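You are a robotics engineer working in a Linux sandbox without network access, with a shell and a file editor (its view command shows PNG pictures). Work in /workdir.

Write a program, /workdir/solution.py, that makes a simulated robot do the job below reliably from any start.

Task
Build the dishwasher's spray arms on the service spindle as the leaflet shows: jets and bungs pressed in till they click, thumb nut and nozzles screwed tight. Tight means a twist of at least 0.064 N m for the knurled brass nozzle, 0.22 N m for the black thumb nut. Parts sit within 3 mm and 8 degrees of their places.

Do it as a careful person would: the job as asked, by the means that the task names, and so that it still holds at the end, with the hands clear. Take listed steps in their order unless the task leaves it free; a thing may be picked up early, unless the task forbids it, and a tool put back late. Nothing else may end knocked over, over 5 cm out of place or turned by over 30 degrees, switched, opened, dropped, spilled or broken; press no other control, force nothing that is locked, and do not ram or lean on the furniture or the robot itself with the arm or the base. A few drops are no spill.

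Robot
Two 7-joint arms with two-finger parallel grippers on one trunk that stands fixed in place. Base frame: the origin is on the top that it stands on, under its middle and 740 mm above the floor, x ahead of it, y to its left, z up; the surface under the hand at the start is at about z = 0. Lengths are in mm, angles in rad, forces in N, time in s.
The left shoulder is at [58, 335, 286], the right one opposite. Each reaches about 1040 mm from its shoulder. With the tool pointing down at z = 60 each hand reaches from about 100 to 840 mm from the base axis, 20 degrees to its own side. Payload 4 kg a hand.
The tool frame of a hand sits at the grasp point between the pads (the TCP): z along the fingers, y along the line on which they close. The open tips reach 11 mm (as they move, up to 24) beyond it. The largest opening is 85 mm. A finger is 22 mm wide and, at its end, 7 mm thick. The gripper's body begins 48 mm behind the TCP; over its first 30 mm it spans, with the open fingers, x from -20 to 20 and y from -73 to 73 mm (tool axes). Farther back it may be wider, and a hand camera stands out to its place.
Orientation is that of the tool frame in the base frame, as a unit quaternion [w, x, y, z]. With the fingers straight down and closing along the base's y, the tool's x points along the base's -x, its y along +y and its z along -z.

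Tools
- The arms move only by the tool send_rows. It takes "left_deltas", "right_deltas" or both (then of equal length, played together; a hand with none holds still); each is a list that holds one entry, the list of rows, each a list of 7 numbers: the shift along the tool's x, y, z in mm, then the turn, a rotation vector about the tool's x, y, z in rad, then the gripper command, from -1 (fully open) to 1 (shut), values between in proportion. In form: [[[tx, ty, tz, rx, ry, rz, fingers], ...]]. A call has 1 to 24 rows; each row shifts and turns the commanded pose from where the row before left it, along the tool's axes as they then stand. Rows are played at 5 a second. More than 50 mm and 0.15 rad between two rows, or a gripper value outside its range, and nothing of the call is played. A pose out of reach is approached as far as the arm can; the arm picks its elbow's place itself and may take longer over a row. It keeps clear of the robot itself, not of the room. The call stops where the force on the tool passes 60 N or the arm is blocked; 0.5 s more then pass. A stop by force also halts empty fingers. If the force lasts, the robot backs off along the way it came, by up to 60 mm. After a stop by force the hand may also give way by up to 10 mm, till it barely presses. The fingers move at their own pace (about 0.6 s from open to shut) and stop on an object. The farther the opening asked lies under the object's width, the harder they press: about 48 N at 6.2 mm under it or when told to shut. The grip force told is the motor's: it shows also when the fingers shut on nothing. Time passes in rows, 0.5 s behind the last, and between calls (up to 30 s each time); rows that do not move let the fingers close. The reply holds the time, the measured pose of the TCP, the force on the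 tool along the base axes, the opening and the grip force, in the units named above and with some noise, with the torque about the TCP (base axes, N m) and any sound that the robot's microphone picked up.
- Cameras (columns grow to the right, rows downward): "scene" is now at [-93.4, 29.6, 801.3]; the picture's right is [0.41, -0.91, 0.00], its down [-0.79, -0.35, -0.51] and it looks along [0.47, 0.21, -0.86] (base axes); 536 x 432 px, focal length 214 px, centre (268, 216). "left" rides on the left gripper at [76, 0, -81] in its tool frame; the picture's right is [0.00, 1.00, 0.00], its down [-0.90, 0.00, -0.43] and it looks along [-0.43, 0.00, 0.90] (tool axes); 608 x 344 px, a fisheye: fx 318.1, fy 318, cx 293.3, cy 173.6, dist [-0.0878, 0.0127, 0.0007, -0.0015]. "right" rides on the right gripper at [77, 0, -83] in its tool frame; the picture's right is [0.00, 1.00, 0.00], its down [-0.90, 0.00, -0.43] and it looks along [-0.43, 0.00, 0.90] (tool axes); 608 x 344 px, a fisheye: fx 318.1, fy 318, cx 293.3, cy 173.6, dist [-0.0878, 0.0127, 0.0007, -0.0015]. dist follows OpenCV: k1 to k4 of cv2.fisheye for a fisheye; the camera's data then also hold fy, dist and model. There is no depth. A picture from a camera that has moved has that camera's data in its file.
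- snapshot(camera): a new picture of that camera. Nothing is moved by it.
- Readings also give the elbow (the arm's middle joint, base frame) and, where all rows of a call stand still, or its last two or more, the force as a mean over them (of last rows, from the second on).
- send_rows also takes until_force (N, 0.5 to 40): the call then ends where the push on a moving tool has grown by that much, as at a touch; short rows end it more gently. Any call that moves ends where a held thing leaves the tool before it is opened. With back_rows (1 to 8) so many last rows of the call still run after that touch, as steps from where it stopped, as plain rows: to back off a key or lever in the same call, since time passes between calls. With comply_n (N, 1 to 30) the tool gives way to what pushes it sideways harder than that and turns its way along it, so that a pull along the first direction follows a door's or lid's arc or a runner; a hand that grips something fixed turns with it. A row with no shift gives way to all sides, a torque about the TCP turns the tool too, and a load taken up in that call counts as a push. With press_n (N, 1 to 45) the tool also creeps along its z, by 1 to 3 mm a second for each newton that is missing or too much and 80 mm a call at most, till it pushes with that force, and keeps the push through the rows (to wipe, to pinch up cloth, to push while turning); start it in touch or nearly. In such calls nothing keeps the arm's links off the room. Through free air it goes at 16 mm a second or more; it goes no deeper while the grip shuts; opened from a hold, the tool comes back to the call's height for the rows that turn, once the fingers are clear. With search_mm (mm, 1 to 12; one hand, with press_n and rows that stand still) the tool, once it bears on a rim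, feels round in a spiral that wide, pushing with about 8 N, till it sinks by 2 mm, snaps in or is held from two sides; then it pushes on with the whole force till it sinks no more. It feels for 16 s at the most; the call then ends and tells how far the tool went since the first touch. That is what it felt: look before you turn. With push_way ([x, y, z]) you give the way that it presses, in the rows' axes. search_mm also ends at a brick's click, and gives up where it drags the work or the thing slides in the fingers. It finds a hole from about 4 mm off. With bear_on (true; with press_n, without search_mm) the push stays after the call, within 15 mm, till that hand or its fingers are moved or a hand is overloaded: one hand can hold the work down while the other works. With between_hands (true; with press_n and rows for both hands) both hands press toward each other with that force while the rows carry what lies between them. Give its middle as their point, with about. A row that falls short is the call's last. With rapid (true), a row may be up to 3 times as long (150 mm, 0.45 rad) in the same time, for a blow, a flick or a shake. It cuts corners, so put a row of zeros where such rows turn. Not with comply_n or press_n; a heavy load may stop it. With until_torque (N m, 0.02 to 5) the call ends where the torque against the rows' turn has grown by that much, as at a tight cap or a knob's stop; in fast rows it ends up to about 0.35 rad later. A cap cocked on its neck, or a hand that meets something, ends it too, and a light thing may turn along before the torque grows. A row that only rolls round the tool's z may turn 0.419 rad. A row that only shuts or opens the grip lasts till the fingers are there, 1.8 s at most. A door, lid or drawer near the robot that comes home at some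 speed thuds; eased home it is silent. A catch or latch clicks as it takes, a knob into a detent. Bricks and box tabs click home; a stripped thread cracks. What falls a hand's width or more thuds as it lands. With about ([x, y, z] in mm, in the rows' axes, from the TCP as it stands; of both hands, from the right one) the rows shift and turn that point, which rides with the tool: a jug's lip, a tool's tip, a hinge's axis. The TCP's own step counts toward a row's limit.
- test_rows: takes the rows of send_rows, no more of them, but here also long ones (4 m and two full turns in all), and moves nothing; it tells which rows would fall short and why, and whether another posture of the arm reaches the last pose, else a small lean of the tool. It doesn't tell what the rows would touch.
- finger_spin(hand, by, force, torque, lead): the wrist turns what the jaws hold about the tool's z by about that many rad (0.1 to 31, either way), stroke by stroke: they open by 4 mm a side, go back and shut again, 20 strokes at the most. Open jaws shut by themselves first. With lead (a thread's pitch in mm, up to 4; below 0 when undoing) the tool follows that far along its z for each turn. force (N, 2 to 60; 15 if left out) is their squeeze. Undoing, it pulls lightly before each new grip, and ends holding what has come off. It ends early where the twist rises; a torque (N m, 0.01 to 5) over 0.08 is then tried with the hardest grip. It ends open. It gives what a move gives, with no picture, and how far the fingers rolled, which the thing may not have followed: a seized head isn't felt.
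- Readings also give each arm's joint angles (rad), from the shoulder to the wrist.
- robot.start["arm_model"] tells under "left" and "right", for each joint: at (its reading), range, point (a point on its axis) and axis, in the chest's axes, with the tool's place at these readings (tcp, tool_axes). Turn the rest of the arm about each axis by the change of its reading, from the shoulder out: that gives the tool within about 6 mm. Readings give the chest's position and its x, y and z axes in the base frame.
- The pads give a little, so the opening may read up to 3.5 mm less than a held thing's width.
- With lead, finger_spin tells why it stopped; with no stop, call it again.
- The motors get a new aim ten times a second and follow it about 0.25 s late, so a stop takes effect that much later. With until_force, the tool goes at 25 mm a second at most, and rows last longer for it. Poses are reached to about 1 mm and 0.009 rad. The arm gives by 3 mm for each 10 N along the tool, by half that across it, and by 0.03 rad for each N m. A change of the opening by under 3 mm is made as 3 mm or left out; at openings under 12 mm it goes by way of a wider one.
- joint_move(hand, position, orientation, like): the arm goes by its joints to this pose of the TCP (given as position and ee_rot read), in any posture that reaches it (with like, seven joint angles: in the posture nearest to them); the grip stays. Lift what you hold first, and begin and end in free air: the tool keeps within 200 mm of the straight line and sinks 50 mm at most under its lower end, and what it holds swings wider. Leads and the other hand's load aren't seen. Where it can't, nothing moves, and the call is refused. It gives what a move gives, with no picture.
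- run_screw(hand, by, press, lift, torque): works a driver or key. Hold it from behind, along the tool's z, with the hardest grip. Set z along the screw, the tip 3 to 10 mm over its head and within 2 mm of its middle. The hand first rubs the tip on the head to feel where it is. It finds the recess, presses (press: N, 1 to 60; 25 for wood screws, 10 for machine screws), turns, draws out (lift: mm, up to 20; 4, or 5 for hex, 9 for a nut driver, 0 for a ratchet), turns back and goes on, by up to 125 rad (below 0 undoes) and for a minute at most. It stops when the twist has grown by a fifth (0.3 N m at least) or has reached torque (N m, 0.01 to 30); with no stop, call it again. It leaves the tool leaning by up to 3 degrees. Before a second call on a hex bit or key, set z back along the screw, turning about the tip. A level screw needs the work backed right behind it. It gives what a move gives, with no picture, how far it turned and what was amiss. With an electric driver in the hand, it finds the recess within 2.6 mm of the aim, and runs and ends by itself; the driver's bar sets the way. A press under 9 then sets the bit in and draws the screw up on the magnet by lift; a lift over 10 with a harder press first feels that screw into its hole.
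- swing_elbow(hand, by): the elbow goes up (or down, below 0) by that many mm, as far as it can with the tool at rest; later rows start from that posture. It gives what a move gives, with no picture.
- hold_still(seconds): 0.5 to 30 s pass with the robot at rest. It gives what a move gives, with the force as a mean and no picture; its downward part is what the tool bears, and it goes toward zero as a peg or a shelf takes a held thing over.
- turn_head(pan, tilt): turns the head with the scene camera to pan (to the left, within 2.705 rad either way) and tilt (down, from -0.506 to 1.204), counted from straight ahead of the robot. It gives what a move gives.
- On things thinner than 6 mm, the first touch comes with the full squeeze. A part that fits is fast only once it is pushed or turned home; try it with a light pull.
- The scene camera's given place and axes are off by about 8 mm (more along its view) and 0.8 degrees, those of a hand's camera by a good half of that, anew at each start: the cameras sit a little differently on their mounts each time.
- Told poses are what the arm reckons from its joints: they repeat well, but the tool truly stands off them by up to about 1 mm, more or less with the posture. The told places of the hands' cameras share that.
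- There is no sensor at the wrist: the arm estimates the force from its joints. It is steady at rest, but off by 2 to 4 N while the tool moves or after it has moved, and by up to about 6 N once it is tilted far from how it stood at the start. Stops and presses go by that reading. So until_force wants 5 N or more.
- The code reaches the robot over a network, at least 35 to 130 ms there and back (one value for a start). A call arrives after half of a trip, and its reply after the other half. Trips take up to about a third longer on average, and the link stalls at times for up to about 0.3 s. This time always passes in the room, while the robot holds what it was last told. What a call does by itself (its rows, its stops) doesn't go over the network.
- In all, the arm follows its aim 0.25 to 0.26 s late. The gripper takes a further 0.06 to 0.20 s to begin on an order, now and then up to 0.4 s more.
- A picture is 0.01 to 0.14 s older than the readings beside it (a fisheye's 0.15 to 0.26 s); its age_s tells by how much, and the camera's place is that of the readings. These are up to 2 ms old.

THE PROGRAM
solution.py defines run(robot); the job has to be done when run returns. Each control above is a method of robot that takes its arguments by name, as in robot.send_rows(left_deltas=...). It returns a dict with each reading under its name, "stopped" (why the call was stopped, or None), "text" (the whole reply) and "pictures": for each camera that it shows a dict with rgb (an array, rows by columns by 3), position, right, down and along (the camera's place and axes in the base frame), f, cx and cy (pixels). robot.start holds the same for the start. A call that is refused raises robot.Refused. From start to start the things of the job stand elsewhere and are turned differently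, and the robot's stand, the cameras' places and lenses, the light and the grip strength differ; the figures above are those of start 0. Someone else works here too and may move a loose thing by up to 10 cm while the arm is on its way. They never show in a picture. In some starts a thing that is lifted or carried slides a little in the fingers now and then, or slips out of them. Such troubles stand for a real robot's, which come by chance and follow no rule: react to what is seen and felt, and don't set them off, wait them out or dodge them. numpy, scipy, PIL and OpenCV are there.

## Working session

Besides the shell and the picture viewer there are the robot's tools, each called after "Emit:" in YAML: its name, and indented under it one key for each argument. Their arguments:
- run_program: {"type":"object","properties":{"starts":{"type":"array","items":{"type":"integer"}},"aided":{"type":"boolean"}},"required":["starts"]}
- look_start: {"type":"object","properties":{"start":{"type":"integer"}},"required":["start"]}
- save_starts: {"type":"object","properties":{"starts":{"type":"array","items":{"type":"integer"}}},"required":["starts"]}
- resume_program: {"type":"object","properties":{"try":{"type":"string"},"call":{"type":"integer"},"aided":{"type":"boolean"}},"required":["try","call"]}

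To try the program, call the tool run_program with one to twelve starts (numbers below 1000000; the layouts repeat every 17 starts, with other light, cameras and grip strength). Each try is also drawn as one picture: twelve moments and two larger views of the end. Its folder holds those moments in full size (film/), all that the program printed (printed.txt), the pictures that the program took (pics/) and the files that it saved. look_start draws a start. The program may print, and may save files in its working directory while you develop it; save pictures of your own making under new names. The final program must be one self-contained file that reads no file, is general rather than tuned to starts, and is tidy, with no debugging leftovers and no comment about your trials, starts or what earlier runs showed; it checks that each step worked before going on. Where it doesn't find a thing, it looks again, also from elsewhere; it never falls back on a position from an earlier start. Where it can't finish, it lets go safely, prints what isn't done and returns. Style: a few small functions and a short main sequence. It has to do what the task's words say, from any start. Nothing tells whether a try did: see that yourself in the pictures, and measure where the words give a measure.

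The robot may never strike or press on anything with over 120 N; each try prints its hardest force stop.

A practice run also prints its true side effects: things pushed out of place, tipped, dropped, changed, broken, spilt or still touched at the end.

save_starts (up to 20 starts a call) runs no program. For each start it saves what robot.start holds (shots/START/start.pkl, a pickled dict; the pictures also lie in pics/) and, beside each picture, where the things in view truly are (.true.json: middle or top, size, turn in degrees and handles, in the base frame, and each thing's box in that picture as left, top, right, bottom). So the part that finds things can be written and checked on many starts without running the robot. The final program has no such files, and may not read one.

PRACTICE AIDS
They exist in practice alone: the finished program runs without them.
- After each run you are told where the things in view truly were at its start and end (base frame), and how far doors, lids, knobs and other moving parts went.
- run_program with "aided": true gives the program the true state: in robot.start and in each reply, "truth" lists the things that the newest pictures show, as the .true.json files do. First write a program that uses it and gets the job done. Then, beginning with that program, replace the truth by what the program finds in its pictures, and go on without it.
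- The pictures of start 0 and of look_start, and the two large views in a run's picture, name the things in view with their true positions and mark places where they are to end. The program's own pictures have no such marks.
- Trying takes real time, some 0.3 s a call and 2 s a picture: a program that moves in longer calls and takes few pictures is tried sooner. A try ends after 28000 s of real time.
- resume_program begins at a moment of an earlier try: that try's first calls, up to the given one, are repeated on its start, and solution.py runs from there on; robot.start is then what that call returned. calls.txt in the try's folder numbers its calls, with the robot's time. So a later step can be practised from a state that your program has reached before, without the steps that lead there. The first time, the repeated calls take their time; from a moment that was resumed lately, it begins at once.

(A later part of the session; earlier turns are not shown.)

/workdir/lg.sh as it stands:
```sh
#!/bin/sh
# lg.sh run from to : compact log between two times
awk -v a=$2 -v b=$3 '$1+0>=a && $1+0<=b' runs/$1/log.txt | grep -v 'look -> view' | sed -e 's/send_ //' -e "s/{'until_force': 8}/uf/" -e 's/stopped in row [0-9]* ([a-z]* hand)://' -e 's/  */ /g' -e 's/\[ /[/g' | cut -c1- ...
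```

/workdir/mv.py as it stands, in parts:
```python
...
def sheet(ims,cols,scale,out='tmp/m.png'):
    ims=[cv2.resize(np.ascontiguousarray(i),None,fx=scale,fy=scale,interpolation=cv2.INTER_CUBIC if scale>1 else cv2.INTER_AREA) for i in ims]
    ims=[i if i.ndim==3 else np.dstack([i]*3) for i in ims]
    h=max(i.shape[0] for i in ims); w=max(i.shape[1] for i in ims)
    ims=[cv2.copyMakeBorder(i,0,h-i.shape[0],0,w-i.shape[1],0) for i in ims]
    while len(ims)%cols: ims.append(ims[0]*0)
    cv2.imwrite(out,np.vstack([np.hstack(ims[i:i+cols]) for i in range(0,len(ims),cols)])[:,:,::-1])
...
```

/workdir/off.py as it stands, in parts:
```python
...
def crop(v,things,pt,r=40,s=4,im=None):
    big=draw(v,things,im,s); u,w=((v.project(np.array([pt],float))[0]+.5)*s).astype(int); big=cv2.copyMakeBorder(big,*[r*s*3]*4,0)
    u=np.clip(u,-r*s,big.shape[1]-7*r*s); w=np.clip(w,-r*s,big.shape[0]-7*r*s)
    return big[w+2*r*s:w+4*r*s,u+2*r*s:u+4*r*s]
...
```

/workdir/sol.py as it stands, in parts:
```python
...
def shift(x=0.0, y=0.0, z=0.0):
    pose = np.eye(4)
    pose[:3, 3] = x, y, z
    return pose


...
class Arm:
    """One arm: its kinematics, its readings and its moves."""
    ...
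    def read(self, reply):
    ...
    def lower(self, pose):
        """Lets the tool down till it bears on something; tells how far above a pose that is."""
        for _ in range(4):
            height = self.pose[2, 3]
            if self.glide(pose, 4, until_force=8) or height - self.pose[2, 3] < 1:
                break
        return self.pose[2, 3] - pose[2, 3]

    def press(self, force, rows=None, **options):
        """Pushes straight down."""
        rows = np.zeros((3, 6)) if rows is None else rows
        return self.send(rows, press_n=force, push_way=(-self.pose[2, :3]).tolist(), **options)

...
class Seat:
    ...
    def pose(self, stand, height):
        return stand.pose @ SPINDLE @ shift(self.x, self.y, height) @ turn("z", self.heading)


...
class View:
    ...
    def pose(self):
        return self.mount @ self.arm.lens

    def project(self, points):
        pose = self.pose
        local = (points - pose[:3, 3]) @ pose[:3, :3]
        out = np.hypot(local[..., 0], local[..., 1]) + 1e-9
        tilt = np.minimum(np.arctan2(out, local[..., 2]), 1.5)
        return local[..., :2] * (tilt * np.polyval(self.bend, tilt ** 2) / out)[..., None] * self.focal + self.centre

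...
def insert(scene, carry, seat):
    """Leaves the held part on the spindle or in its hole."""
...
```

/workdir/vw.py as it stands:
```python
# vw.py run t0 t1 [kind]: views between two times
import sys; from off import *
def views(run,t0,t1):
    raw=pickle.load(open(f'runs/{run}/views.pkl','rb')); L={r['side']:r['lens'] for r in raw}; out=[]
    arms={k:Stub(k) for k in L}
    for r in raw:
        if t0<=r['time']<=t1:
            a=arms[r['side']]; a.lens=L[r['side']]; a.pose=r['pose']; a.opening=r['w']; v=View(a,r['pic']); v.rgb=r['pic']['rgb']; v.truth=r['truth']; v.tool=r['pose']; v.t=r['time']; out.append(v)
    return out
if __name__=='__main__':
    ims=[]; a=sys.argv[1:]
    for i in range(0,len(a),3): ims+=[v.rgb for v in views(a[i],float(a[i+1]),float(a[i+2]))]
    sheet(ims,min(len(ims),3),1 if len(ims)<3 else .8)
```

View /workdir/tmp/m.png

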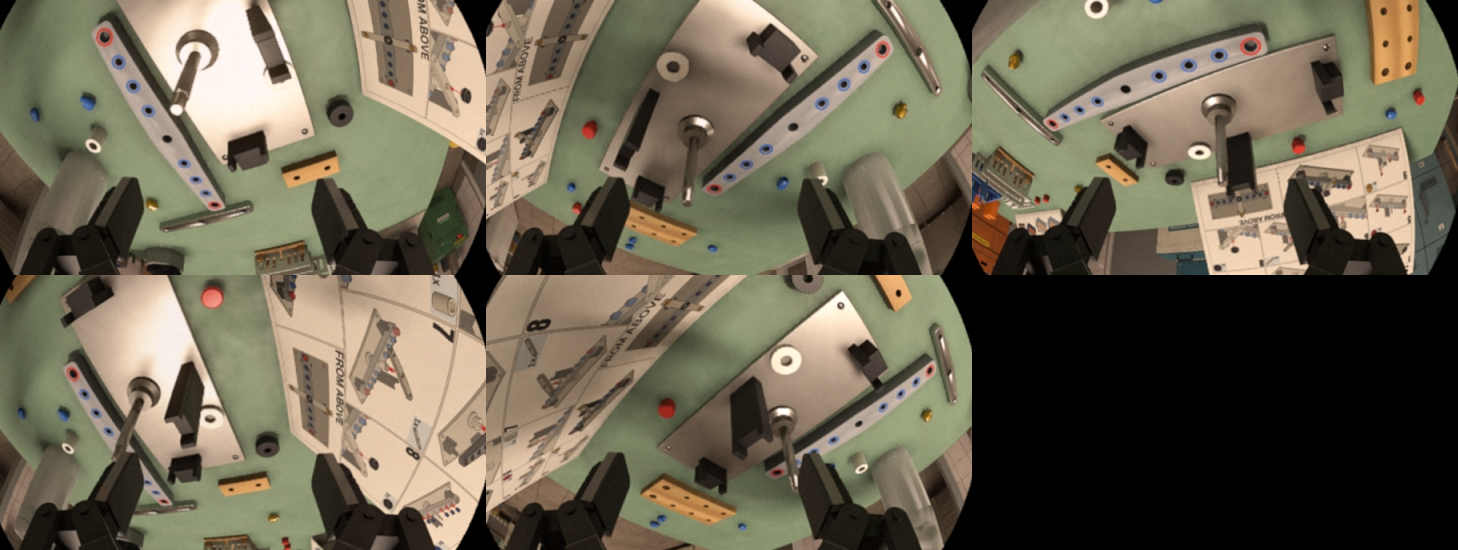

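```bash
cd /workdir
for r in runs/02[0-6]_* runs/033_*; do [ -f $r/log.txt ] || continue; grep -n "SETBACK.*slipped" $r/log.txt | while IFS=: read n rest; do echo "== $r $rest"; sed -n "$((n-1))p" $r/log.txt | cut -c1-80; sed -n "$n,\$p" $r/log.txt | grep -m1 "seek ->" | cut -c1-110; done; done 2>&1 | head -120
```

```text
== runs/024_start17   131.2 !! SETBACK the jet slipped
  131.2    #52 joint l  [421.4 530.7 178.9] F [-0.3  0.6 -1.1] w 0.0 heard: thud
  147.8 seek -> jet [576.1 476.9   8. ] tilt 90 hd -10.8 TRUE err [ 1.1 -1.1 -0. ] tilt 90 yaw 72 (0.3s)
== runs/025_start18   504.8 !! SETBACK the jet slipped
  504.8    #210 joint r  [344.7 146.4 206.5] F [-0.6  0.9 -2.3] w 0.0 heard: thu
  559.7 seek -> jet [ 377.9 -139.7    8. ] tilt 90 hd 23.7 TRUE err [-0.1 -0.7  0. ] tilt 90 yaw -67 (0.9s)
== runs/025_start20   306.6 !! SETBACK the jet slipped
  306.6    #155 joint l  [446.4 278.7 181.5] F [ 1.7  0.  -1.2] w 0.0 heard: thu
  341.6 seek -> jet [439.2 -11.3  16. ] tilt 90 hd -67.8 TRUE err [-0.8 -0.3  0. ] tilt 90 yaw -158 (0.7s)
== runs/025_start20   608.4 !! SETBACK the jet slipped
  608.4    #304 joint l  [302.6 -47.1 177.3] F [-0.4  0.4 -1.7] w 0.0 heard: thu
  620.4 seek -> jet [291.6 -29.1   8. ] tilt 90 hd 83.5 TRUE err [-0.4 -0.1  0. ] tilt 90 yaw -6 (0.4s)
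== runs/026_start36  1227.9 !! SETBACK the nozzle slipped
 1227.9    #472 send_ l  [285.4 -76.2 178.9] F [ 0.8  0.9 -0.9] w 0.0 heard: thu
 1243.9 seek -> nozzle [124.   -5.9   9.4] tilt 90 hd 173.5  (0.4s)
== runs/026_start39   258.8 !! SETBACK the jet slipped
  258.8    #125 send_ r  [259.8 237.3 178.6] F [-1.4 -3.3  1.2] w 0.0 heard: thu
== runs/026_start42   193.7 !! SETBACK the wash arm slipped
  193.7    #90 send_ r  [256.3   8.6 119.9] F [ 0.9  2.2 -0.2] w 0.0 stopped in 
  205.8 seek -> wash arm [258.4 -32.2  10.9] tilt 0 hd -90.2  (1.0s)
== runs/026_start44   742.0 !! SETBACK the bung slipped
  742.0    #374 joint r  [436.2 303.8 176.6] F [ 0.  -0.7  2.2] w 0.0 heard: thu
  770.4 seek -> bung [330.5 285.2  10.5] tilt 90 hd -100.8  (0.4s)
== runs/033_start48   120.3 !! SETBACK the bearing ring slipped
  120.3    #47 joint r  [349.4 354.8 162.8] F [ 2.   2.7 -0.4] w 30.5 g0 heard: 
  168.3 seek -> bearing ring [559.4 285.6  17. ] tilt 90 hd 165.4  (1.1s)
== runs/033_start50   247.9 !! SETBACK the wash arm slipped
  247.9    #112 send_ r  [266.1 171.5 125.5] F [ 1.5 -1.9 -0.6] w 0.0 g32 stoppe
  278.5 seek -> wash arm [343.5 162.3  19. ] tilt 0 hd -88.8  (2.5s)
== runs/033_start66   489.3 !! SETBACK the jet slipped
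  489.3    #234 joint l  [279.8 605.5 155.8] F [2.4 1.2 0.5] w 13.3 g0 stopped (
  507.0 seek -> jet [223.6 731.1   8. ] tilt 90 hd 173.4  (0.3s)
== runs/033_start66  1161.4 !! SETBACK the nozzle slipped
 1161.4    #488 send_ l  [496.7 279.  119.2] F [1.3 0.9 0.2] w 15.2 g0 stopped i
 1179.3 seek -> nozzle [543.6 182.3   9.4] tilt 90 hd -132.7  (0.4s)
```

```bash
cd /workdir; cat runs/033_start*/printed.txt | grep setback | sed 's/^[0-9]* //' | sort | uniq -c | sort -rn; python3 vw.py 033_start50 125 260; grep -n "seek ->\|SETBACK" runs/033_start50/log.txt | head -20
```

```text
      7 setback: the bearing ring is no longer there
      5 setback: the wash arm is no longer there
      5 setback: a wash arm is not to be found
      4 setback: the jet has shifted
      3 setback: the bung does not go down
      3 setback: a bearing ring is not to be found
      2 setback: the wash arm does not go down
      2 setback: the spacer sleeve is no longer there
      2 setback: the nozzle lies otherwise
      2 setback: the nozzle has shifted
      2 setback: the nozzle does not go down
      2 setback: the jet has slid in the fingers
      1 setback: the wash arm slipped
      1 setback: the nozzle slipped
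      1 setback: the jet slipped
      1 setback: the jet is no longer there
      1 setback: the fingers missed the bearing ring
      1 setback: the bearing ring slipped
      1 setback: no hand gets at the wash arm
154:  247.9 !! SETBACK the wash arm slipped
170:  278.5 seek -> wash arm [343.5 162.3  19. ] tilt 0 hd -88.8  (2.5s)
177:  286.6 !! SETBACK the wash arm is no longer there
272:  519.8 !! SETBACK a wash arm is not to be found
366:  750.2 !! SETBACK a wash arm is not to be found
457:  971.9 !! SETBACK a wash arm is not to be found
550: 1200.7 !! SETBACK a wash arm is not to be found
641: 1408.3 !! SETBACK a wash arm is not to be found
649: 1422.2 seek -> wash arm [221.6 133.8  11. ] tilt 0 hd -83.8  (1.5s)
656: 1435.3 !! SETBACK the wash arm is no longer there
715: 1576.6 seek -> wash arm [212.5 129.9  11. ] tilt 0 hd -83.8  (11.9s)
724: 1592.2 !! SETBACK the wash arm is no longer there
734: 1606.2 seek -> wash arm [352.8 224.2  19. ] tilt 0 hd -92.4  (1.3s)
741: 1612.1 !! SETBACK the wash arm is no longer there
813: 1772.3 seek -> wash arm [341.5 205.2  11. ] tilt 0 hd -87.9  (12.9s)
820: 1772.3 !! SETBACK no hand gets at the wash arm
858: 1882.7 seek -> wash arm [380.3 135.3  19. ] tilt 0 hd -87.8  (7.2s)
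865: 1888.5 !! SETBACK the wash arm is no longer there
```

View /workdir/tmp/m.png

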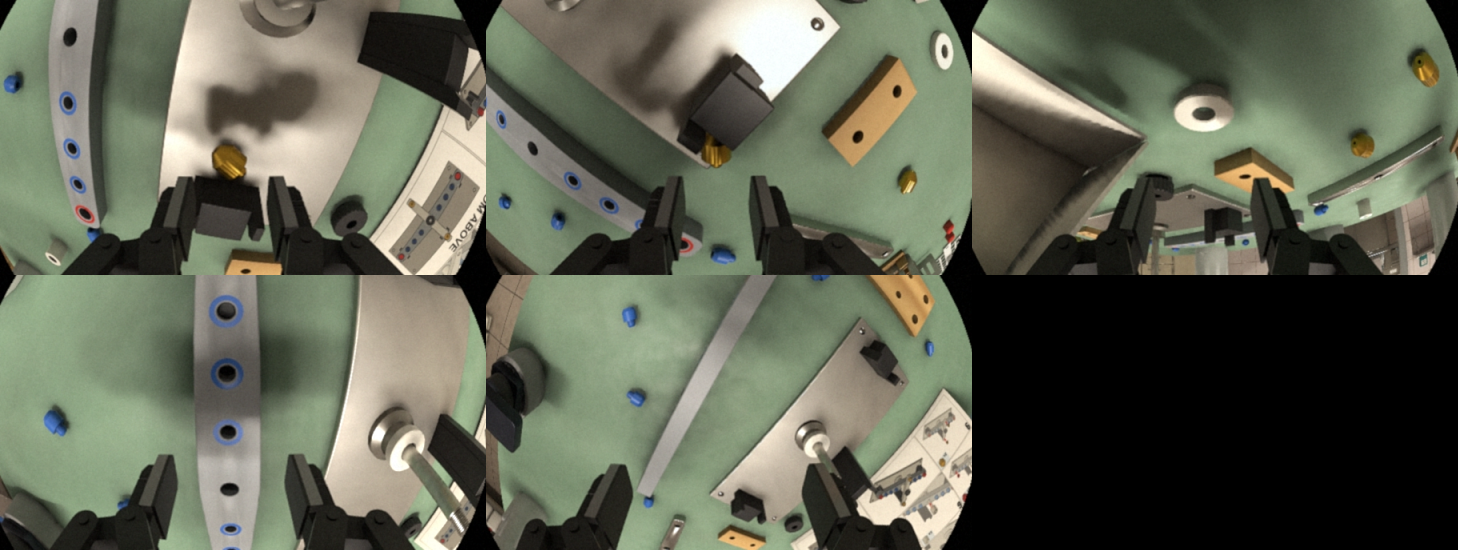

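```bash
cd /workdir; ./lg.sh 033_start57 290 345 200; echo; ./lg.sh 033_start57 385 440 200 | tail -32
```

```text
 300.3 #131 l {'press_n': 12, 'search_mm': 7} [343.6 668.7 109.3] F [-1.2 -0.7 -1.1] w 39.1 g45 the left tool went since the first touch: [3.8, -0.3, -5.9] | it sank and bears again, or is held from t
 301.5 #132 l uf [343.9 668.6 108.6] F [-1.8 -0.4 -2.7] w 39.1 g45 FORCE
 308.4 #133 l {'press_n': 12, 'search_mm': 7} [346.8 668.8 78.8] F [-1.8 -0.7 0.3] w 39.1 g45 the left tool went since the first touch: [2.7, 0.1, -29.6] | it sank and bears again, or is held from two
 309.5 #134 l uf [346.6 668.7 78.8] F [-2. -1.1 0.1] w 39.1 g45 FORCE
 326.8 #135 l {'press_n': 12, 'search_mm': 7} [348.5 667.5 78.7] F [-0.1 7.8 4.5] w 39.1 g45 the left tool went since the first touch: [2.0, -1.2, -0.1]
 326.8 wiggle 
 329.0 #136 l {'press_n': 6, 'about': [35.56, 0.0, 43.53]} [348.4 667.5 78.7] F [0.6 7.2 5.6] w 39.1 g45 
 331.4 #137 l {'press_n': 6, 'about': [35.56, 0.0, 43.53]} [348.8 667.4 78.7] F [1.1 7.9 5.4] w 39.1 g45 
 333.6 #138 l {'press_n': 6, 'about': [35.56, 0.0, 43.53]} [347.1 667.7 78.9] F [3.1 8. 4.6] w 39.1 g45 
 335.9 #139 l {'press_n': 6, 'about': [35.56, 0.0, 43.53]} [350.3 667.2 78.6] F [-0.6 7.4 3.8] w 39.1 g45 
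 337.1 #140 l uf [350.5 667.2 78.6] F [-1.9 -2.1 -0.8] w 39.1 g45 FORCE
 337.1 !! SETBACK the wash arm does not go down
 338.3 #141 l [350.3 667.4 91. ] F [0.3 -1.9 -3.4] w 39.1 g45 
 339.8 #142 l [350.1 667.4 176.5] F [0. -3.7 -2.1] w 39.1 g45 
 339.8 put_down [57.8 535.2 28.7]
 343.0 #143 joint l [57.6 534.8 176.2] F [-0.2 0.3 -1.8] w 39.1 g45 
 344.9 #144 l [58.8 534.7 46.1] F [-0.8 -1.7 -1.3] w 39.1 g45 

 386.3 #164 l [55.8 535.2 177.2] F [-1.3 -1.4 -2.2] w 39.1 g45 
 386.3 insert ('wash arm', 0, 0, array([339.3, 668.1, 65.7]))
 390.0 #165 joint l [339.4 667.9 175.7] F [-1.7 -2.1 -1.7] w 39.1 g45 
 390.8 #166 l [339. 668. 156.2] F [-0.4 -1.7 -1. ] w 39.1 g46 
 391.6 #167 l [339.1 668.1 156.6] F [-0.4 -1.7 -0.5] w 39.1 g45 
 394.1 #168 l uf [338.6 669.2 130.8] F [-0.1 0.6 -0.8] w 39.1 g45 FORCE
 395.4 #169 l uf [338.7 669.6 130.8] F [-0.4 1.4 -2. ] w 39.1 g46 FORCE
 405.0 #170 l {'press_n': 12, 'search_mm': 7} [336.5 671.6 119.3] F [-0.2 -0.8 -2. ] w 39.1 g45 the left tool went since the first touch: [-2.7, 1.8, -9.8] | it sank and bears again, or is held from t
 406.3 #171 l uf [336.8 671.4 115.6] F [-1.2 -1.4 0.4] w 39.1 g46 FORCE
 407.5 #172 l uf [336.8 671.4 115.5] F [-1. -1.7 0.7] w 39.1 g45 FORCE
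 423.0 #173 l {'press_n': 12, 'search_mm': 7} [334.5 670.6 78.9] F [-1.3 -0.9 0.9] w 39.1 g46 the left tool went since the first touch: [-2.1, -0.8, -36.2] | it sank and bears again, or is held from t
 424.2 #174 l uf [334.4 670.6 78.9] F [-1.2 -0.7 0.9] w 39.1 g46 FORCE
 431.2 #175 l {'press_n': 12, 'search_mm': 7} [336.1 672. 78.8] F [-1.6 -2.2 -1.1] w 39.1 g45 the left tool went since the first touch: [1.5, 1.1, -0.2] | it sank and bears again, or is held from two 
 432.4 #176 l uf [336.1 672. 78.8] F [-0.7 -2.6 -1.3] w 39.1 g46 FORCE
 432.4 !! SETBACK the wash arm does not go down
 433.5 #177 l [336.1 671.9 90.4] F [-0.2 -1.3 -1.9] w 39.1 g45 
 434.9 #178 l [335.9 672.4 175.5] F [-0.7 -2.3 -2.3] w 39.1 g45 
 434.9 put_down [54.7 537.2 28.7]
 437.9 #179 joint l [54.8 537.1 175.7] F [-1.1 -1. -1.5] w 39.1 g45 
```

```bash
cd /workdir; ./lg.sh 033_start66 645 690 200 | tail -22; echo; ./lg.sh 033_start51 815 862 200 | tail -22;  ./lg.sh 033_start51 905 950 200 | tail -22
```

```text
 645.7 #315 joint l [522.7 399.3 178.8] F [-0.8 0.7 -0.6] w 0.0 g34 
 647.0 #316 l [522.8 398.3 79.5] F [1.2 -0.6 0.4] w 34.7 g0 
 647.0 close_look -> bung [521.9 398.8 11. ] tilt 0 hd 52.5 moved [-0.9 0.1 -0. ] (0.2s)
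 648.5 #318 l [522.6 399.3 63.6] F [-0.9 0.5 1.5] w 34.7 g0 
 650.7 #319 l uf [521.3 398.7 34. ] F [1.3 -1. 1.5] w 34.7 g0 
 651.7 #320 l [521.3 398.7 34.2] F [1. -0.7 1.4] w 20.8 g16 
 652.8 #321 l [521.6 398.9 46.2] F [-0.2 0.2 -0.9] w 20.8 g21 
 654.7 #322 l [521.7 398.8 178.9] F [0.9 0.9 -1.5] w 20.8 g21 
 654.7 insert ('bung', 0, 146, array([389.9, 516.5, 90.5]))
 661.2 #323 joint l [390.1 516.3 179.1] F [3.4 -0.5 1.4] w 20.5 g21 
 662.5 #324 l [388.5 517. 102.9] F [1.6 -0.4 0. ] w 20.5 g21 
 663.9 #326 l [388.7 517.1 103.4] F [0.9 0.8 1. ] w 20.5 g42 
 665.6 #327 l uf [390.4 517. 92.4] F [0.5 0.1 0.6] w 20.5 g42 FORCE
 666.8 #328 l uf [390.2 517.1 92.4] F [1.1 1. 0.4] w 20.5 g43 FORCE
 683.9 #329 l {'press_n': 12, 'search_mm': 7} [391.8 516.6 90.9] F [-2.3 3.5 7.5] w 20.5 g43 the left tool went since the first touch: [1.4, -0.4, -1.6]
 684.7 #330 l uf [391.7 516.6 90.9] F [-3. 3. 11.8] w 20.5 g43 
 684.7 !! SETBACK the bung does not go down
 685.6 #331 l [391.4 516.5 97.3] F [0.6 2.7 -2.7] w 20.5 g42 
 687.0 #332 l [392.7 515.6 174.1] F [0.8 -0.5 -0.6] w 20.5 g42 
 687.0 put_down [522.7 398.7 34.5]

 816.9 #383 joint r [635. -213.2 362.2] F [-1.6 3.2 0.7] w 0.0 g38 
 819.9 #384 joint r [508.1 153.4 270.1] F [1.3 -0.4 0.7] w 0.0 g38 
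 822.8 #385 joint r [157.8 378.4 177.4] F [0.5 -2.2 -1.9] w 0.0 g38 
 824.2 #386 r [158.8 378.8 82. ] F [1.4 -0.2 0.4] w 34.7 g0 
 824.2 close_look -> bung [155.8 379.3 11. ] tilt 0 hd 165.4 moved [0.9 -0.7 -0. ] (0.2s)
 825.8 #388 r [159.5 376.4 64.6] F [2.7 -0.5 1.2] w 34.7 g0 
 827.8 #389 r uf [160.1 378.1 37.4] F [1.3 -1.4 -0.6] w 34.7 g0 
 829.2 #390 r [159.7 379.1 37.4] F [1.1 -1.4 -0.4] w 20.7 g16 
 830.4 #391 r [159.6 377.8 49. ] F [1. -0.4 1.1] w 20.7 g16 
 832.4 #392 r [159.6 378.7 177.1] F [1. -1.2 1.8] w 20.7 g17 
 832.4 insert ('bung', 0, -146, array([391.8, 169.9, 92.8]))
 835.1 #393 joint r [392.4 169.5 178. ] F [-0.3 0.7 0.1] w 20.7 g17 
 836.4 #394 r [391. 170. 105.2] F [2.6 -0.2 0.6] w 20.7 g16 
 837.9 #396 r [390.9 170. 106. ] F [2.3 0.2 1. ] w 20.7 g45 
 839.6 #397 r uf [392.2 170.3 94.7] F [2.2 0.2 3.2] w 20.7 g44 FORCE
 840.4 #398 r uf [392.3 170.3 94.7] F [2.2 -0.8 8.6] w 20.7 g46 
 857.2 #399 r {'press_n': 12, 'search_mm': 7} [394.3 170.8 93.1] F [-4. 2.9 7.1] w 20.7 g45 the right tool went since the first touch: [1.8, 0.4, -1.6]
 858.0 #400 r uf [394.3 170.8 93. ] F [-4.7 1.2 10.5] w 20.7 g45 
 858.0 !! SETBACK the bung does not go down
 859.2 #401 r [393.7 170.1 96.5] F [-0.4 6.2 -2.9] w 20.7 g45 
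 860.4 #402 r [395.2 167.8 169.6] F [1.3 -0.2 0.8] w 20.7 g45 
 860.4 put_down [158.5 378.4 36.7]
 906.2 #419 joint r [633.2 -213.8 282.3] F [-2. 0.2 0. ] w 35.3 g0 
 909.2 #420 joint r [503.5 155.3 230.3] F [-0.6 2.2 0.2] w 35.3 g0 
 912.1 #421 joint r [156.9 377.3 177.2] F [0.1 -0.7 0.6] w 35.3 g0 
 913.5 #422 r [157.5 378.6 82.9] F [0.9 -0.5 0.3] w 35.3 g0 
 913.5 close_look -> bung [154.3 378.5 11. ] tilt 0 hd 158.4 moved [0.4 -0.9 -0. ] (0.1s)
 915.2 #424 r [157.8 376.1 63.9] F [2.4 1.5 -0.9] w 35.3 g0 
 917.3 #425 r uf [158.5 376.7 36.6] F [1.5 -0.2 2.3] w 35.3 g0 
 918.7 #426 r [158.1 376.4 37.5] F [1.2 -0.2 1.3] w 20.7 g17 
 919.7 #427 r [158.3 376.6 48.7] F [0.4 0.1 0.6] w 20.7 g17 
 921.6 #428 r [158.6 376.5 177.8] F [0.5 0.5 2.4] w 20.7 g17 
 921.6 insert ('bung', 0, -146, array([391.8, 169.9, 92.8]))
 924.2 #429 joint r [392.5 169.5 177.8] F [0.2 -0.3 0.6] w 20.7 g17 
 925.4 #430 r [391.2 170.3 106.1] F [0.1 0.8 -0.3] w 20.7 g17 
 927.0 #432 r [390.9 170.3 106. ] F [0.1 0.8 -0.5] w 20.7 g46 
 929.0 #433 r uf [392.5 169.7 94.6] F [1.6 2. 0.7] w 20.7 g45 FORCE
 929.8 #434 r uf [392.5 169.7 94.4] F [1.4 -0.4 6.8] w 20.7 g45 
 946.6 #435 r {'press_n': 12, 'search_mm': 7} [392.5 168.8 93. ] F [0.6 -1.3 9.5] w 20.7 g46 the right tool went since the first touch: [0.4, -1.0, -1.4]
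 947.4 #436 r uf [392.5 168.7 93. ] F [1.1 -1.5 12.4] w 20.7 g45 
 947.4 !! SETBACK the bung does not go down
 948.6 #437 r [392.6 168.9 95.4] F [3.1 3.1 -2.2] w 20.7 g45 
 949.8 #438 r [392.1 167.9 170.3] F [0. 1. -0.8] w 20.7 g45 
 949.8 put_down [157.4 377.7 36.7]
```

```bash
cd /workdir; cat > tmp/ins.py <<'E'
import sys,re,glob
kind=sys.argv[1]
for r in sorted(sum([glob.glob('runs/'+p) for p in sys.argv[2:]],[])):
    try: L=open(r+'/log.txt').read().split('\n')
    except: continue
    for i,l in enumerate(L):
        if f"insert ('{kind}'" in l:
            g=[float(x) for x in re.findall(r'array\(\[(.*)\]\)',l)[0].split(',')]; out=[]
            for m in L[i+1:i+30]:
                if 'SETBACK' in m: out.append('!!'+m.split('SETBACK')[1]); break
                if re.search(r'press_home|screw_tight|fit_part',m): break
                if 'until_force' in m or 'search_mm' in m:
                    p=[float(x) for x in re.findall(r'\} \[([^\]]*)\] F',m)[0].split()]
                    s='%s(%.1f %.1f %.1f)'%('S' if 'search' in m else 'L',p[0]-g[0],p[1]-g[1],p[2]-g[2])
                    if 'search' in m: s+='*' if 'sank' in m else '-'
                    out.append(s)
            print(r[5:],l.split()[0],' '.join(out))
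E
python3 tmp/ins.py bung '026*' '033*'; echo; python3 tmp/ins.py 'wash arm' '026*' '033*'; echo; python3 tmp/ins.py 'rinse arm' '026*' '033*'
```

```text
026_start36 645.9 L(0.3 0.1 0.5) L(0.3 0.0 0.1) S(0.5 -4.1 -2.1)* L(0.8 -4.1 -2.1)
026_start36 689.5 L(0.6 0.5 3.0) L(0.4 0.5 3.0) S(0.6 -0.8 -2.3)* L(0.6 -0.8 -2.3)
026_start41 689.2 L(-0.3 0.5 1.0) L(0.0 0.8 0.1) S(0.6 -0.5 -1.4)- L(0.7 -0.6 -1.4)
026_start41 765.5 L(0.5 0.8 1.7) L(0.8 0.9 0.9) S(0.5 -0.6 -1.1)- L(0.4 -0.6 -1.1)
026_start42 624.6 L(0.7 -0.5 1.1) L(0.3 -0.5 0.3) S(0.8 -5.0 -1.8)- L(0.8 -5.0 -1.8)
026_start42 689.9 L(-0.2 0.0 1.0) L(0.3 0.2 0.7) S(-2.6 0.9 -0.4)* L(-2.6 0.9 -0.5)
026_start43 569.5 L(0.5 0.2 1.6) L(0.4 0.6 0.8) S(0.4 0.1 -0.1)- L(0.5 0.1 -0.1)
026_start43 629.1 L(-0.1 0.4 1.5) L(0.5 0.4 1.1) S(0.8 -1.0 0.5)* L(0.8 -0.9 0.4)
026_start44 626.1 L(-0.1 1.2 0.8) L(-0.1 1.3 0.3) S(-1.9 1.0 -1.6)- L(-1.9 1.0 -1.6)
026_start44 739.5 !! the bung slipped
026_start44 785.6 L(-0.3 -0.3 -0.3) S(2.2 0.0 -2.5)- L(2.2 0.0 -2.5)
026_start45 622.5 L(0.7 0.3 1.1) L(0.4 0.5 0.2) S(-0.6 -0.2 -2.0)- L(-0.6 -0.2 -2.0)
026_start45 678.4 L(0.2 0.5 0.7) L(0.1 0.6 -0.3) S(2.9 -0.1 -2.1)- L(2.6 0.1 -2.1)
033_start46 674.5 L(-0.4 -0.2 2.6) L(-0.7 -0.3 2.1) S(-0.6 -2.7 -1.5)* L(-0.6 -2.7 -1.5)
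033_start46 730.3 L(-0.1 0.2 2.7) L(0.3 0.3 2.7) S(-1.1 0.2 -0.6)* L(-1.1 0.2 -0.6)
033_start47 562.0 L(0.0 0.2 1.9) L(0.1 0.1 0.7) L(0.4 0.1 0.6) S(1.3 -3.3 -0.9)- L(1.4 -3.3 -0.9)
033_start47 631.5 L(0.3 -0.3 0.9) L(0.6 -0.2 -0.4) S(-1.0 -0.8 -2.2)- L(-1.1 -0.8 -2.3)
033_start51 762.0 L(0.1 0.1 0.1) L(0.3 -0.1 0.1) S(0.4 0.0 -2.0)- L(0.4 0.0 -2.0)
033_start51 832.4 L(0.4 0.4 1.9) L(0.5 0.4 1.9) S(2.5 0.9 0.3)- L(2.5 0.9 0.2) !! the bung does not go down
033_start51 921.6 L(0.7 -0.2 1.8) L(0.7 -0.2 1.6) S(0.7 -1.1 0.2)- L(0.7 -1.2 0.2) !! the bung does not go down
033_start51 999.8 L(0.6 0.7 1.2) L(0.1 0.5 0.4) S(0.3 -0.3 -0.9)- L(0.3 -0.2 -0.9)
033_start55 585.8 L(0.6 0.8 1.4) L(0.3 0.5 0.5) S(-0.9 -0.2 -1.3)- L(-0.9 -0.2 -1.4)
033_start55 683.3 L(0.3 0.0 0.0) S(1.6 -0.2 -2.3)- L(1.5 -0.2 -2.2)
033_start57 902.6 L(0.7 0.1 1.2) L(0.2 0.3 0.3) S(1.7 -1.1 -1.6)- L(1.7 -1.1 -1.6)
033_start57 962.6 L(-0.4 -0.2 1.1) L(0.0 -0.1 0.8) S(1.9 -1.5 0.2)* L(1.8 -1.5 0.1)
033_start66 654.7 L(0.5 0.5 1.9) L(0.3 0.6 1.9) S(1.9 0.1 0.4)- L(1.8 0.1 0.4) !! the bung does not go down
033_start66 732.3 L(0.0 0.6 0.8) L(0.0 0.3 0.0) S(0.9 0.1 -1.8)- L(0.9 0.1 -1.8)
033_start66 796.4 L(0.2 0.7 2.0) L(0.0 0.6 0.9) L(0.1 0.7 0.8) S(-2.3 -0.6 -0.6)- L(-2.3 -0.6 -0.6)

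026_start36 222.8 L(0.1 0.3 -0.1)
026_start39 187.7 L(-0.5 0.8 -0.1)
026_start41 274.6 L(0.0 0.5 0.5) L(-0.1 0.6 0.5)
026_start42 221.1 L(-0.1 -0.1 0.1) L(-0.1 -0.1 0.1)
026_start43 197.0 L(-0.1 -0.5 64.9) L(-0.3 -0.7 0.2)
026_start44 264.2 L(0.0 0.2 0.1)
026_start45 244.5 L(-0.3 0.2 -0.2)
033_start46 262.4 L(-0.3 0.6 0.2)
033_start47 197.1 L(0.4 0.0 -0.1)
033_start51 230.6 L(1.3 0.2 0.1)
033_start55 208.1 L(0.1 0.9 -0.2)
033_start57 277.1 L(-0.5 -0.5 64.4) L(-0.7 -0.4 63.2) L(-0.6 0.6 61.7) L(0.6 0.8 49.6) S(4.3 0.6 43.6)* L(4.6 0.5 42.9) S(7.5 0.7 13.1)* L(7.3 0.6 13.1) S(9.2 -0.6 13.0)- L(11.2 -0.9 12.9) !! the wash arm does not go down
033_start57 386.3 L(-0.7 1.1 65.1) L(-0.6 1.5 65.1) S(-2.8 3.5 53.6)* L(-2.5 3.3 49.9) L(-2.5 3.3 49.8) S(-4.8 2.5 13.2)* L(-4.9 2.5 13.2) S(-3.2 3.9 13.1)* L(-3.2 3.9 13.1) !! the wash arm does not go down
033_start57 483.7 L(-0.6 0.9 65.2) L(-0.5 1.0 65.0) S(0.9 2.8 0.0)* L(0.9 2.8 0.0)
033_start66 223.9 L(0.6 0.7 -0.1)

026_start36 776.9 L(0.4 -0.2 -1.3)
026_start41 850.7 L(-0.2 0.5 11.9) L(0.1 0.4 -0.1)
026_start42 769.0 L(-0.9 0.2 29.8) L(-0.6 0.8 28.0) L(-0.1 0.5 26.6) L(0.3 1.1 23.9) S(4.9 -0.8 8.0)* L(4.9 -0.8 8.0) S(5.5 -0.6 7.3)- L(5.2 -1.3 7.2) !! the rinse arm does not go down
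026_start42 914.4 L(-0.1 0.1 1.0) L(-0.3 0.1 1.1)
026_start43 703.2 L(0.1 -1.0 14.0) L(0.2 -1.0 13.9) S(1.3 -0.4 0.3)* L(1.4 -0.4 0.1)
026_start44 879.8 L(-0.4 -0.3 30.0) L(-0.3 -0.6 29.7) S(2.4 -1.9 13.0)* L(2.5 -1.8 13.0) S(4.3 0.0 -0.2)* L(4.3 0.0 -0.2)
026_start45 759.3 L(0.6 0.4 0.6) L(0.6 0.4 0.5)
033_start46 832.9 L(-0.2 0.9 11.5) L(-0.6 0.0 -0.6)
033_start47 722.2 L(0.0 -0.1 0.1) L(0.0 -0.2 0.0)
033_start51 1104.3 L(0.6 0.4 0.6) L(0.6 0.3 0.6)
033_start55 809.5 L(0.0 0.7 -0.1)
033_start57 1051.5 L(0.5 -0.1 0.3)
033_start66 914.8 L(0.4 -0.8 -0.6)
```

```bash
cd /workdir; sed -n 125,140p runs/033_start57/calls.txt | cut -c1-400; awk '$1+0>=285 && $1+0<=328' runs/033_start57/log.txt | cut -c1-460; ls runs/033_start57/pics | sed -n 1,5p; ls runs/033_start57/pics | wc -l
```

```text
125 281.6 s send_rows
126 282.4 s send_rows
127 284.9 s send_rows
128 286.2 s send_rows
129 287.5 s send_rows
130 289.3 s send_rows
131 300.3 s send_rows
132 301.5 s send_rows
133 308.4 s send_rows
134 309.5 s send_rows
135 326.8 s send_rows
136 329.0 s send_rows
137 331.4 s send_rows
138 333.6 s send_rows
139 335.9 s send_rows
140 337.1 s send_rows
  286.2    #128 send_ l {'until_force': 8} [338.6 667.7 128.9] F [ 1.8 -0.7 -2.3] w 39.1 g45 stopped in row 3 (left hand): FORCE
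  287.5    #129 send_ l {'until_force': 8} [338.7 668.7 127.4] F [-0.1 -1.8  0.1] w 39.1 g45 stopped in row 3 (left hand): FORCE
  289.3    #130 send_ l {'until_force': 8} [339.9 668.9 115.3] F [ 1.3  0.2 -0.7] w 39.1 g45 stopped in row 6 (left hand): FORCE
  300.3    #131 send_ l {'press_n': 12, 'search_mm': 7} [343.6 668.7 109.3] F [-1.2 -0.7 -1.1] w 39.1 g45 the left tool went since the first touch: [3.8, -0.3, -5.9] | stopped in row 3 (left hand): it sank and bears again, or is held from two sides; the commanded pose is now the measured one
  301.5    #132 send_ l {'until_force': 8} [343.9 668.6 108.6] F [-1.8 -0.4 -2.7] w 39.1 g45 stopped in row 3 (left hand): FORCE
  308.4    #133 send_ l {'press_n': 12, 'search_mm': 7} [346.8 668.8  78.8] F [-1.8 -0.7  0.3] w 39.1 g45 the left tool went since the first touch: [2.7, 0.1, -29.6] | stopped in row 3 (left hand): it sank and bears again, or is held from two sides; the commanded pose is now the measured one
  309.5    #134 send_ l {'until_force': 8} [346.6 668.7  78.8] F [-2.  -1.1  0.1] w 39.1 g45 stopped in row 3 (left hand): FORCE
  326.8    #135 send_ l {'press_n': 12, 'search_mm': 7} [348.5 667.5  78.7] F [-0.1  7.8  4.5] w 39.1 g45 the left tool went since the first touch: [2.0, -1.2, -0.1]
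  326.8 wiggle 
000_left.json
000_left.png
000_right.json
000_right.png
000_scene.json
108
```

```bash
cd /workdir; ./lg.sh 033_start66 1155 1330 170 | grep -v "joint\|^ [0-9.]* #[0-9]* [lr] \[" ; echo; ./lg.sh 033_start51 1400 1620 170 | grep -v "joint\|^ [0-9.]* #[0-9]* [lr] \["
```

```text
 1158.1 #485 l uf [497.1 278.7 27.9] F [1.7 1.2 1.1] w 26.0 g0 
 1161.4 !! SETBACK the nozzle slipped
 1163.7 seek ('nozzle', array([505.8, 290.9, 100.9]))
 1179.3 seek -> nozzle [543.6 182.3 9.4] tilt 90 hd -132.7 (0.4s)
 1179.3 fit_part ('nozzle', 83, 0)
 1179.3 plan_building -> None (0.8s)
 1179.3 plan_moving -> nozzle [159. 289. 9.4] tilt 90 hd -141.7 by right tilt 20/20 grip 1.1 cost 1.8/2.9 spare 14/14 to [211.9 67.2 27.5] (1.9s)
 1179.3 take [161.3 286. 27.4]
 1201.0 close_look -> nozzle [157.6 289.4 9.4] tilt 90 hd -142.8 moved [-1.4 0.4 -0. ] (0.2s)
 1204.5 #504 r uf [159.8 285.9 26.9] F [-0.4 2.2 3.1] w 38.8 g0 
 1208.7 put_down [211.9 67.2 27.5]
 1214.7 #510 r uf [211.8 67.5 27.1] F [-2.6 0.2 4.6] w 24.8 g21 
 1218.5 plan_building -> nozzle [210. 70.5 9.4] tilt 90 hd -150.0 by right tilt 21/69 grip 0.0 cost 1.0/0.7 spare 14/14 to [463.9 354.7 126.4] (0.9s)
 1218.5 take [222.9 78. 27.7]
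 1225.3 close_look -> nozzle [213.6 63. 9.4] tilt 90 hd -149.7 moved [3.6 -7.5 -0. ] (0.1s)
 1225.3 !! SETBACK the nozzle has shifted
 1228.4 fit_part ('nozzle', 83, 0)
 1228.4 plan_building -> nozzle [213.6 63. 9.4] tilt 90 hd -149.7 by right tilt 16/74 grip 0.0 cost 0.8/1.1 spare 14/14 to [479.2 353.6 124.7] (0.9s)
 1228.4 take [225. 69.7 27.5]
 1232.4 !! SETBACK the nozzle lies otherwise
 1235.6 fit_part ('nozzle', 83, 0)
 1235.6 plan_building -> nozzle [214.9 63.7 9.4] tilt 90 hd 30.7 by left tilt 10/80 grip 0.0 cost 1.6/1.3 spare 14/14 to [479. 354.1 122.5] (0.8s)
 1235.6 take [205.4 58.1 26.9]
 1251.2 close_look -> nozzle [215.5 63. 9.4] tilt 90 hd 29.2 moved [0.6 -0.7 0. ] (0.2s)
 1254.7 #531 l uf [206.3 57.8 27.4] F [1.8 1.1 1.7] w 32.9 g0 
 1259.6 insert ('nozzle', 83, 0, array([479. , 354.1, 122.5]))
 1275.9 #541 l uf [479.6 354.2 125.4] F [2.2 1.9 1.3] w 18.9 g43 FORCE
 1277.2 #542 l uf [479.3 353.8 125.3] F [2.8 0.6 -0.9] w 18.9 g43 FORCE
 1294.3 #543 l {'press_n': 12, 'search_mm': 7} [478.3 353.1 124.6] F [2.4 3.2 6.8] w 18.9 g43 the left tool went since the first touch: [-1.0, -1.0, -0.8]
 1295.8 #544 l uf [478.5 353. 124.8] F [0.4 4. -1.5] w 18.9 g43 FORCE
 1295.8 !! SETBACK the nozzle does not go down
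 1297.7 put_down [205.4 58.1 26.9]
 1314.1 #551 l uf [204.8 57.6 27.6] F [0.6 0.4 4.6] w 18.9 g43 
 1318.7 seek ('nozzle', array([214.9, 63.7, 9.4]))

 1455.8 #574 finge l {'by': 25, 'force': 15, 'lead': 1, 'torque': 0.15} [472.8 320.1 129.3] F [-0.8 1.9 -1.5] w 27.2 g0 fingers rolled: 13.788 | strokes: 5
 1493.9 #575 finge l {'by': 25, 'force': 15, 'lead': 1, 'torque': 0.15} [472.5 320.1 128.7] F [-0.1 -0.4 -0.7] w 28.3 g0 fingers rolled: 4.712 | strokes: 4 | stopped: the
 1505.3 #576 finge l {'by': 25, 'force': 15, 'lead': 1, 'torque': 0.15} [472.4 320.2 128.7] F [0.8 1.6 0. ] w 28.3 g0 fingers rolled: 0.035 | strokes: 2 | stopped: the tw
 1508.7 fit_part ('nozzle', -83, 0)
 1508.7 plan_building -> nozzle [240. -41.1 9.4] tilt 90 hd 60.0 by left tilt 16/74 grip 0.0 cost 0.8/0.6 spare 14/14 to [315.4 334.7 124.7] (0.8s)
 1508.7 take [233.4 -52.5 27.5]
 1515.6 close_look -> nozzle [246.7 -45.6 9.4] tilt 90 hd 60.4 moved [6.7 -4.5 0. ] (0.1s)
 1515.6 !! SETBACK the nozzle has shifted
 1518.9 fit_part ('nozzle', -83, 0)
 1518.9 plan_building -> nozzle [246.7 -45.6 9.4] tilt 90 hd 60.4 by left tilt 21/69 grip 0.0 cost 0.6/0.8 spare 14/14 to [315.5 303.1 126.4] (0.8s)
 1518.9 take [239.4 -58.5 27.7]
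 1523.0 !! SETBACK the nozzle lies otherwise
 1526.1 fit_part ('nozzle', -83, 0)
 1526.1 plan_building -> nozzle [245.9 -46.9 9.4] tilt 90 hd -119.6 by left tilt 16/74 grip 0.0 cost 1.0/0.8 spare 14/14 to [315.4 303.3 124.7] (0.7s)
 1526.1 take [252.5 -35.4 27.5]
 1536.0 close_look -> nozzle [246.9 -47.2 9.4] tilt 90 hd -119.5 moved [1. -0.3 -0. ] (0.1s)
 1539.5 #594 l uf [253.7 -35.7 27.4] F [-0.5 0.2 0.1] w 33.3 g0 
 1543.7 insert ('nozzle', -83, 0, array([315.4, 303.3, 124.7]))
 1553.3 #603 l uf [315.3 303.5 126.8] F [-1.2 0.7 2.3] w 18.8 g47 FORCE
 1554.6 #604 l uf [315.8 303.1 126.3] F [-0.6 0.9 1.5] w 18.8 g46 FORCE
 1571.8 #605 l {'press_n': 12, 'search_mm': 7} [324. 294.4 126.6] F [-1.7 2.6 8.1] w 18.8 g47 the left tool went since the first touch: [8.2, -8.4, 0.5]
 1572.9 #606 l uf [324.4 293.3 126.6] F [-3. 0.2 1.4] w 18.8 g46 FORCE
 1572.9 !! SETBACK the nozzle does not go down
 1574.7 put_down [252.5 -35.4 27.5]
 1585.3 #614 l uf [252.8 -35.4 28.1] F [-2.4 1.2 4.7] w 18.8 g47 
 1589.7 seek ('nozzle', array([245.9, -46.9, 9.4]))
 1601.6 seek -> nozzle [247.1 -45.9 9.4] tilt 90 hd 59.9 (0.8s)
 1601.6 fit_part ('nozzle', -83, 0)
 1601.6 plan_building -> nozzle [247.1 -45.9 9.4] tilt 90 hd 59.9 by left tilt 10/80 grip 0.0 cost 1.5/1.0 spare 14/14 to [309.4 301.7 122.5] (0.8s)
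 1601.6 take [241.6 -55.4 26.9]
 1606.2 close_look -> nozzle [247. -45.5 9.4] tilt 90 hd 59.8 moved [-0.1 0.4 0. ] (0.1s)
 1609.8 #628 l uf [241.4 -54.6 26.5] F [0. 0.3 0.9] w 33.3 g0 
 1614.0 insert ('nozzle', -83, 0, array([309.4, 301.7, 122.5]))
```

```bash
cd /workdir; cp solution.py tmp/solution_033.py; cp -r src tmp/src_033; cat > solution.py <<'E'
import sys; sys.path.insert(0,'/workdir')
from sol import *
def run(robot):
    a=Arm(robot,'left'); a.asked=0; p0=a.pose.copy()
    def show(tag):
        print(tag,a.pose[:3,3].round(1),np.degrees(Rotation.from_matrix(a.pose[:3,:3]@p0[:3,:3].T).as_rotvec()).round(1),a.force,a.reply['left_wrist_torque'],a.opening); time.sleep(.3); robot.snapshot(camera='left')
    print(p0.round(3)); show('start')
    for i in range(3):
        a.press(12,search_mm=7); show('search')
        a.lower(shift(z=63.7-a.pose[2,3])@a.pose); show('lower')
E
```

```text
(no output)
```

Emit:
resume_program:
  try: "033_start57"
  call: 130

```text
start 57: the program ran to its end; ended at 342 s after 14 calls; force stops 0; side effects: wa arm is still touched; picture: runs/034_start57/film.png
truly, at the start (base frame, mm): bearing ring middle [198.0, 680.0, 5.0], turned -49.0 degrees; grey wash arm middle [102.0, 517.0, 11.0], turned 159.0 degrees; spacer sleeve middle [473.0, 692.0, 15.0], turned -57.0 degrees; steel rinse arm middle [300.0, 311.0, 7.0], turned -92.0 degrees; blue jet middle [145.0, 900.0, 8.0], turned -29.0 degrees; blue jet middle [413.0, 685.0, 16.0], turned -60.0 degrees; blue jet middle [366.0, 554.0, 16.0], turned 152.0 degrees; blue jet middle [313.0, 573.0, 16.0], turned 49.0 degrees; blue jet middle [431.0, 863.0, 8.0], turned -128.0 degrees; blue jet middle [258.0, 651.0, 8.0], turned 65.0 degrees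; red bung middle [166.0, 854.0, 11.0], turned 66.0 degrees; red bung middle [169.0, 774.0, 11.0], turned -9.0 degrees; knurled brass nozzle middle [381.0, 621.0, 18.0], turned 2.0 degrees; knurled brass nozzle middle [372.0, 714.0, 18.0], turned 94.0 degrees; black thumb nut middle [472.0, 333.0, 9.0], turned 10.0 degrees; short divider middle [285.0, 80.0, 36.0], turned 0.0 degrees
truly, at the end (base frame, mm): grey wash arm middle [339.0, 620.0, 62.0], turned 85.0 degrees; spacer sleeve middle [473.0, 692.0, 15.0], turned -57.0 degrees; steel rinse arm middle [300.0, 311.0, 7.0], turned -92.0 degrees; blue jet middle [390.0, 293.0, 8.0], turned 90.0 degrees; blue jet middle [181.0, 583.0, 8.0], turned -90.0 degrees; blue jet middle [258.0, 651.0, 8.0], turned 65.0 degrees; red bung middle [169.0, 774.0, 11.0], turned -9.0 degrees; black thumb nut middle [472.0, 333.0, 9.0], turned 10.0 degrees; spray arm leaflet middle [606.0, 608.0, 133.0], turned -91.0 degrees; orange beaker middle [212.0, -463.0, 40.0], turned 0.0 degrees; orange beaker middle [300.0, -463.0, 40.0], turned 0.0 degrees; orange beaker middle [388.0, -463.0, 40.0], turned 0.0 degrees; orange beaker middle [212.0, -375.0, 40.0], turned 0.0 degrees; orange beaker middle [300.0, -375.0, 40.0], turned 0.0 degrees
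[[ 2.000e-03 -1.000e+00 -1.000e-03  3.398e+02]
 [-9.400e-01 -1.000e-03 -3.410e-01  6.691e+02]
 [ 3.410e-01  2.000e-03 -9.400e-01  1.152e+02]
 [ 0.000e+00  0.000e+00  0.000e+00  1.000e+00]]
start [339.8 669.1 115.2] [0. 0. 0.] [ 1.3  0.2 -0.7] [0.29, -0.02, 0.31] 39.1
search [344.7 668.2 105. ] [-0.4  1.9 -5.1] [ 0.1 -0.7 -2.2] [0.18, -0.03, 0.12] 39.1
lower [345.2 668.8  79.2] [-0.5  1.9 -5.2] [-1.7 -2.1  0.7] [0.21, -0.17, 0.22] 39.1
search [344.9 668.9  78.8] [-0.8  0.1 -4.9] [-1.2 -1.7  0.9] [0.24, -0.07, 0.15] 39.1
lower [344.6 669.   78.7] [-0.8  0.1 -4.9] [-1.6 -1.4  0.6] [0.18, -0.13, 0.15] 39.1
search [344.2 669.1  78.2] [-1.7  0.1 -5.2] [-1.  -1.   7.6] [0.01, -0.1, -0.08] 39.1
lower [344.2 668.7  78.2] [-1.8  0.1 -5.2] [-0.2 -1.   0.2] [0.11, -0.03, 0.16] 39.1
```

```bash
cd /workdir; cp tmp/solution_033.py solution.py
cat > tmp/w1.py <<'E'
import sys; sys.path.insert(0,'/workdir')
from vw import *
V=views('033_start48',130,900)
P=np.array([385,372,17.])
ims=[];
for v in V:
    u=v.project(P[None])[0]
    if 30<u[0]<578 and 30<u[1]<314 and np.linalg.norm(v.pose[:3,3]-P)<380:
        ims.append(crop(v,[],P,40,3))
        if len(ims)>=15: break
sheet(ims,5,1)
E
python3 tmp/w1.py
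```

```text
(no output)
```

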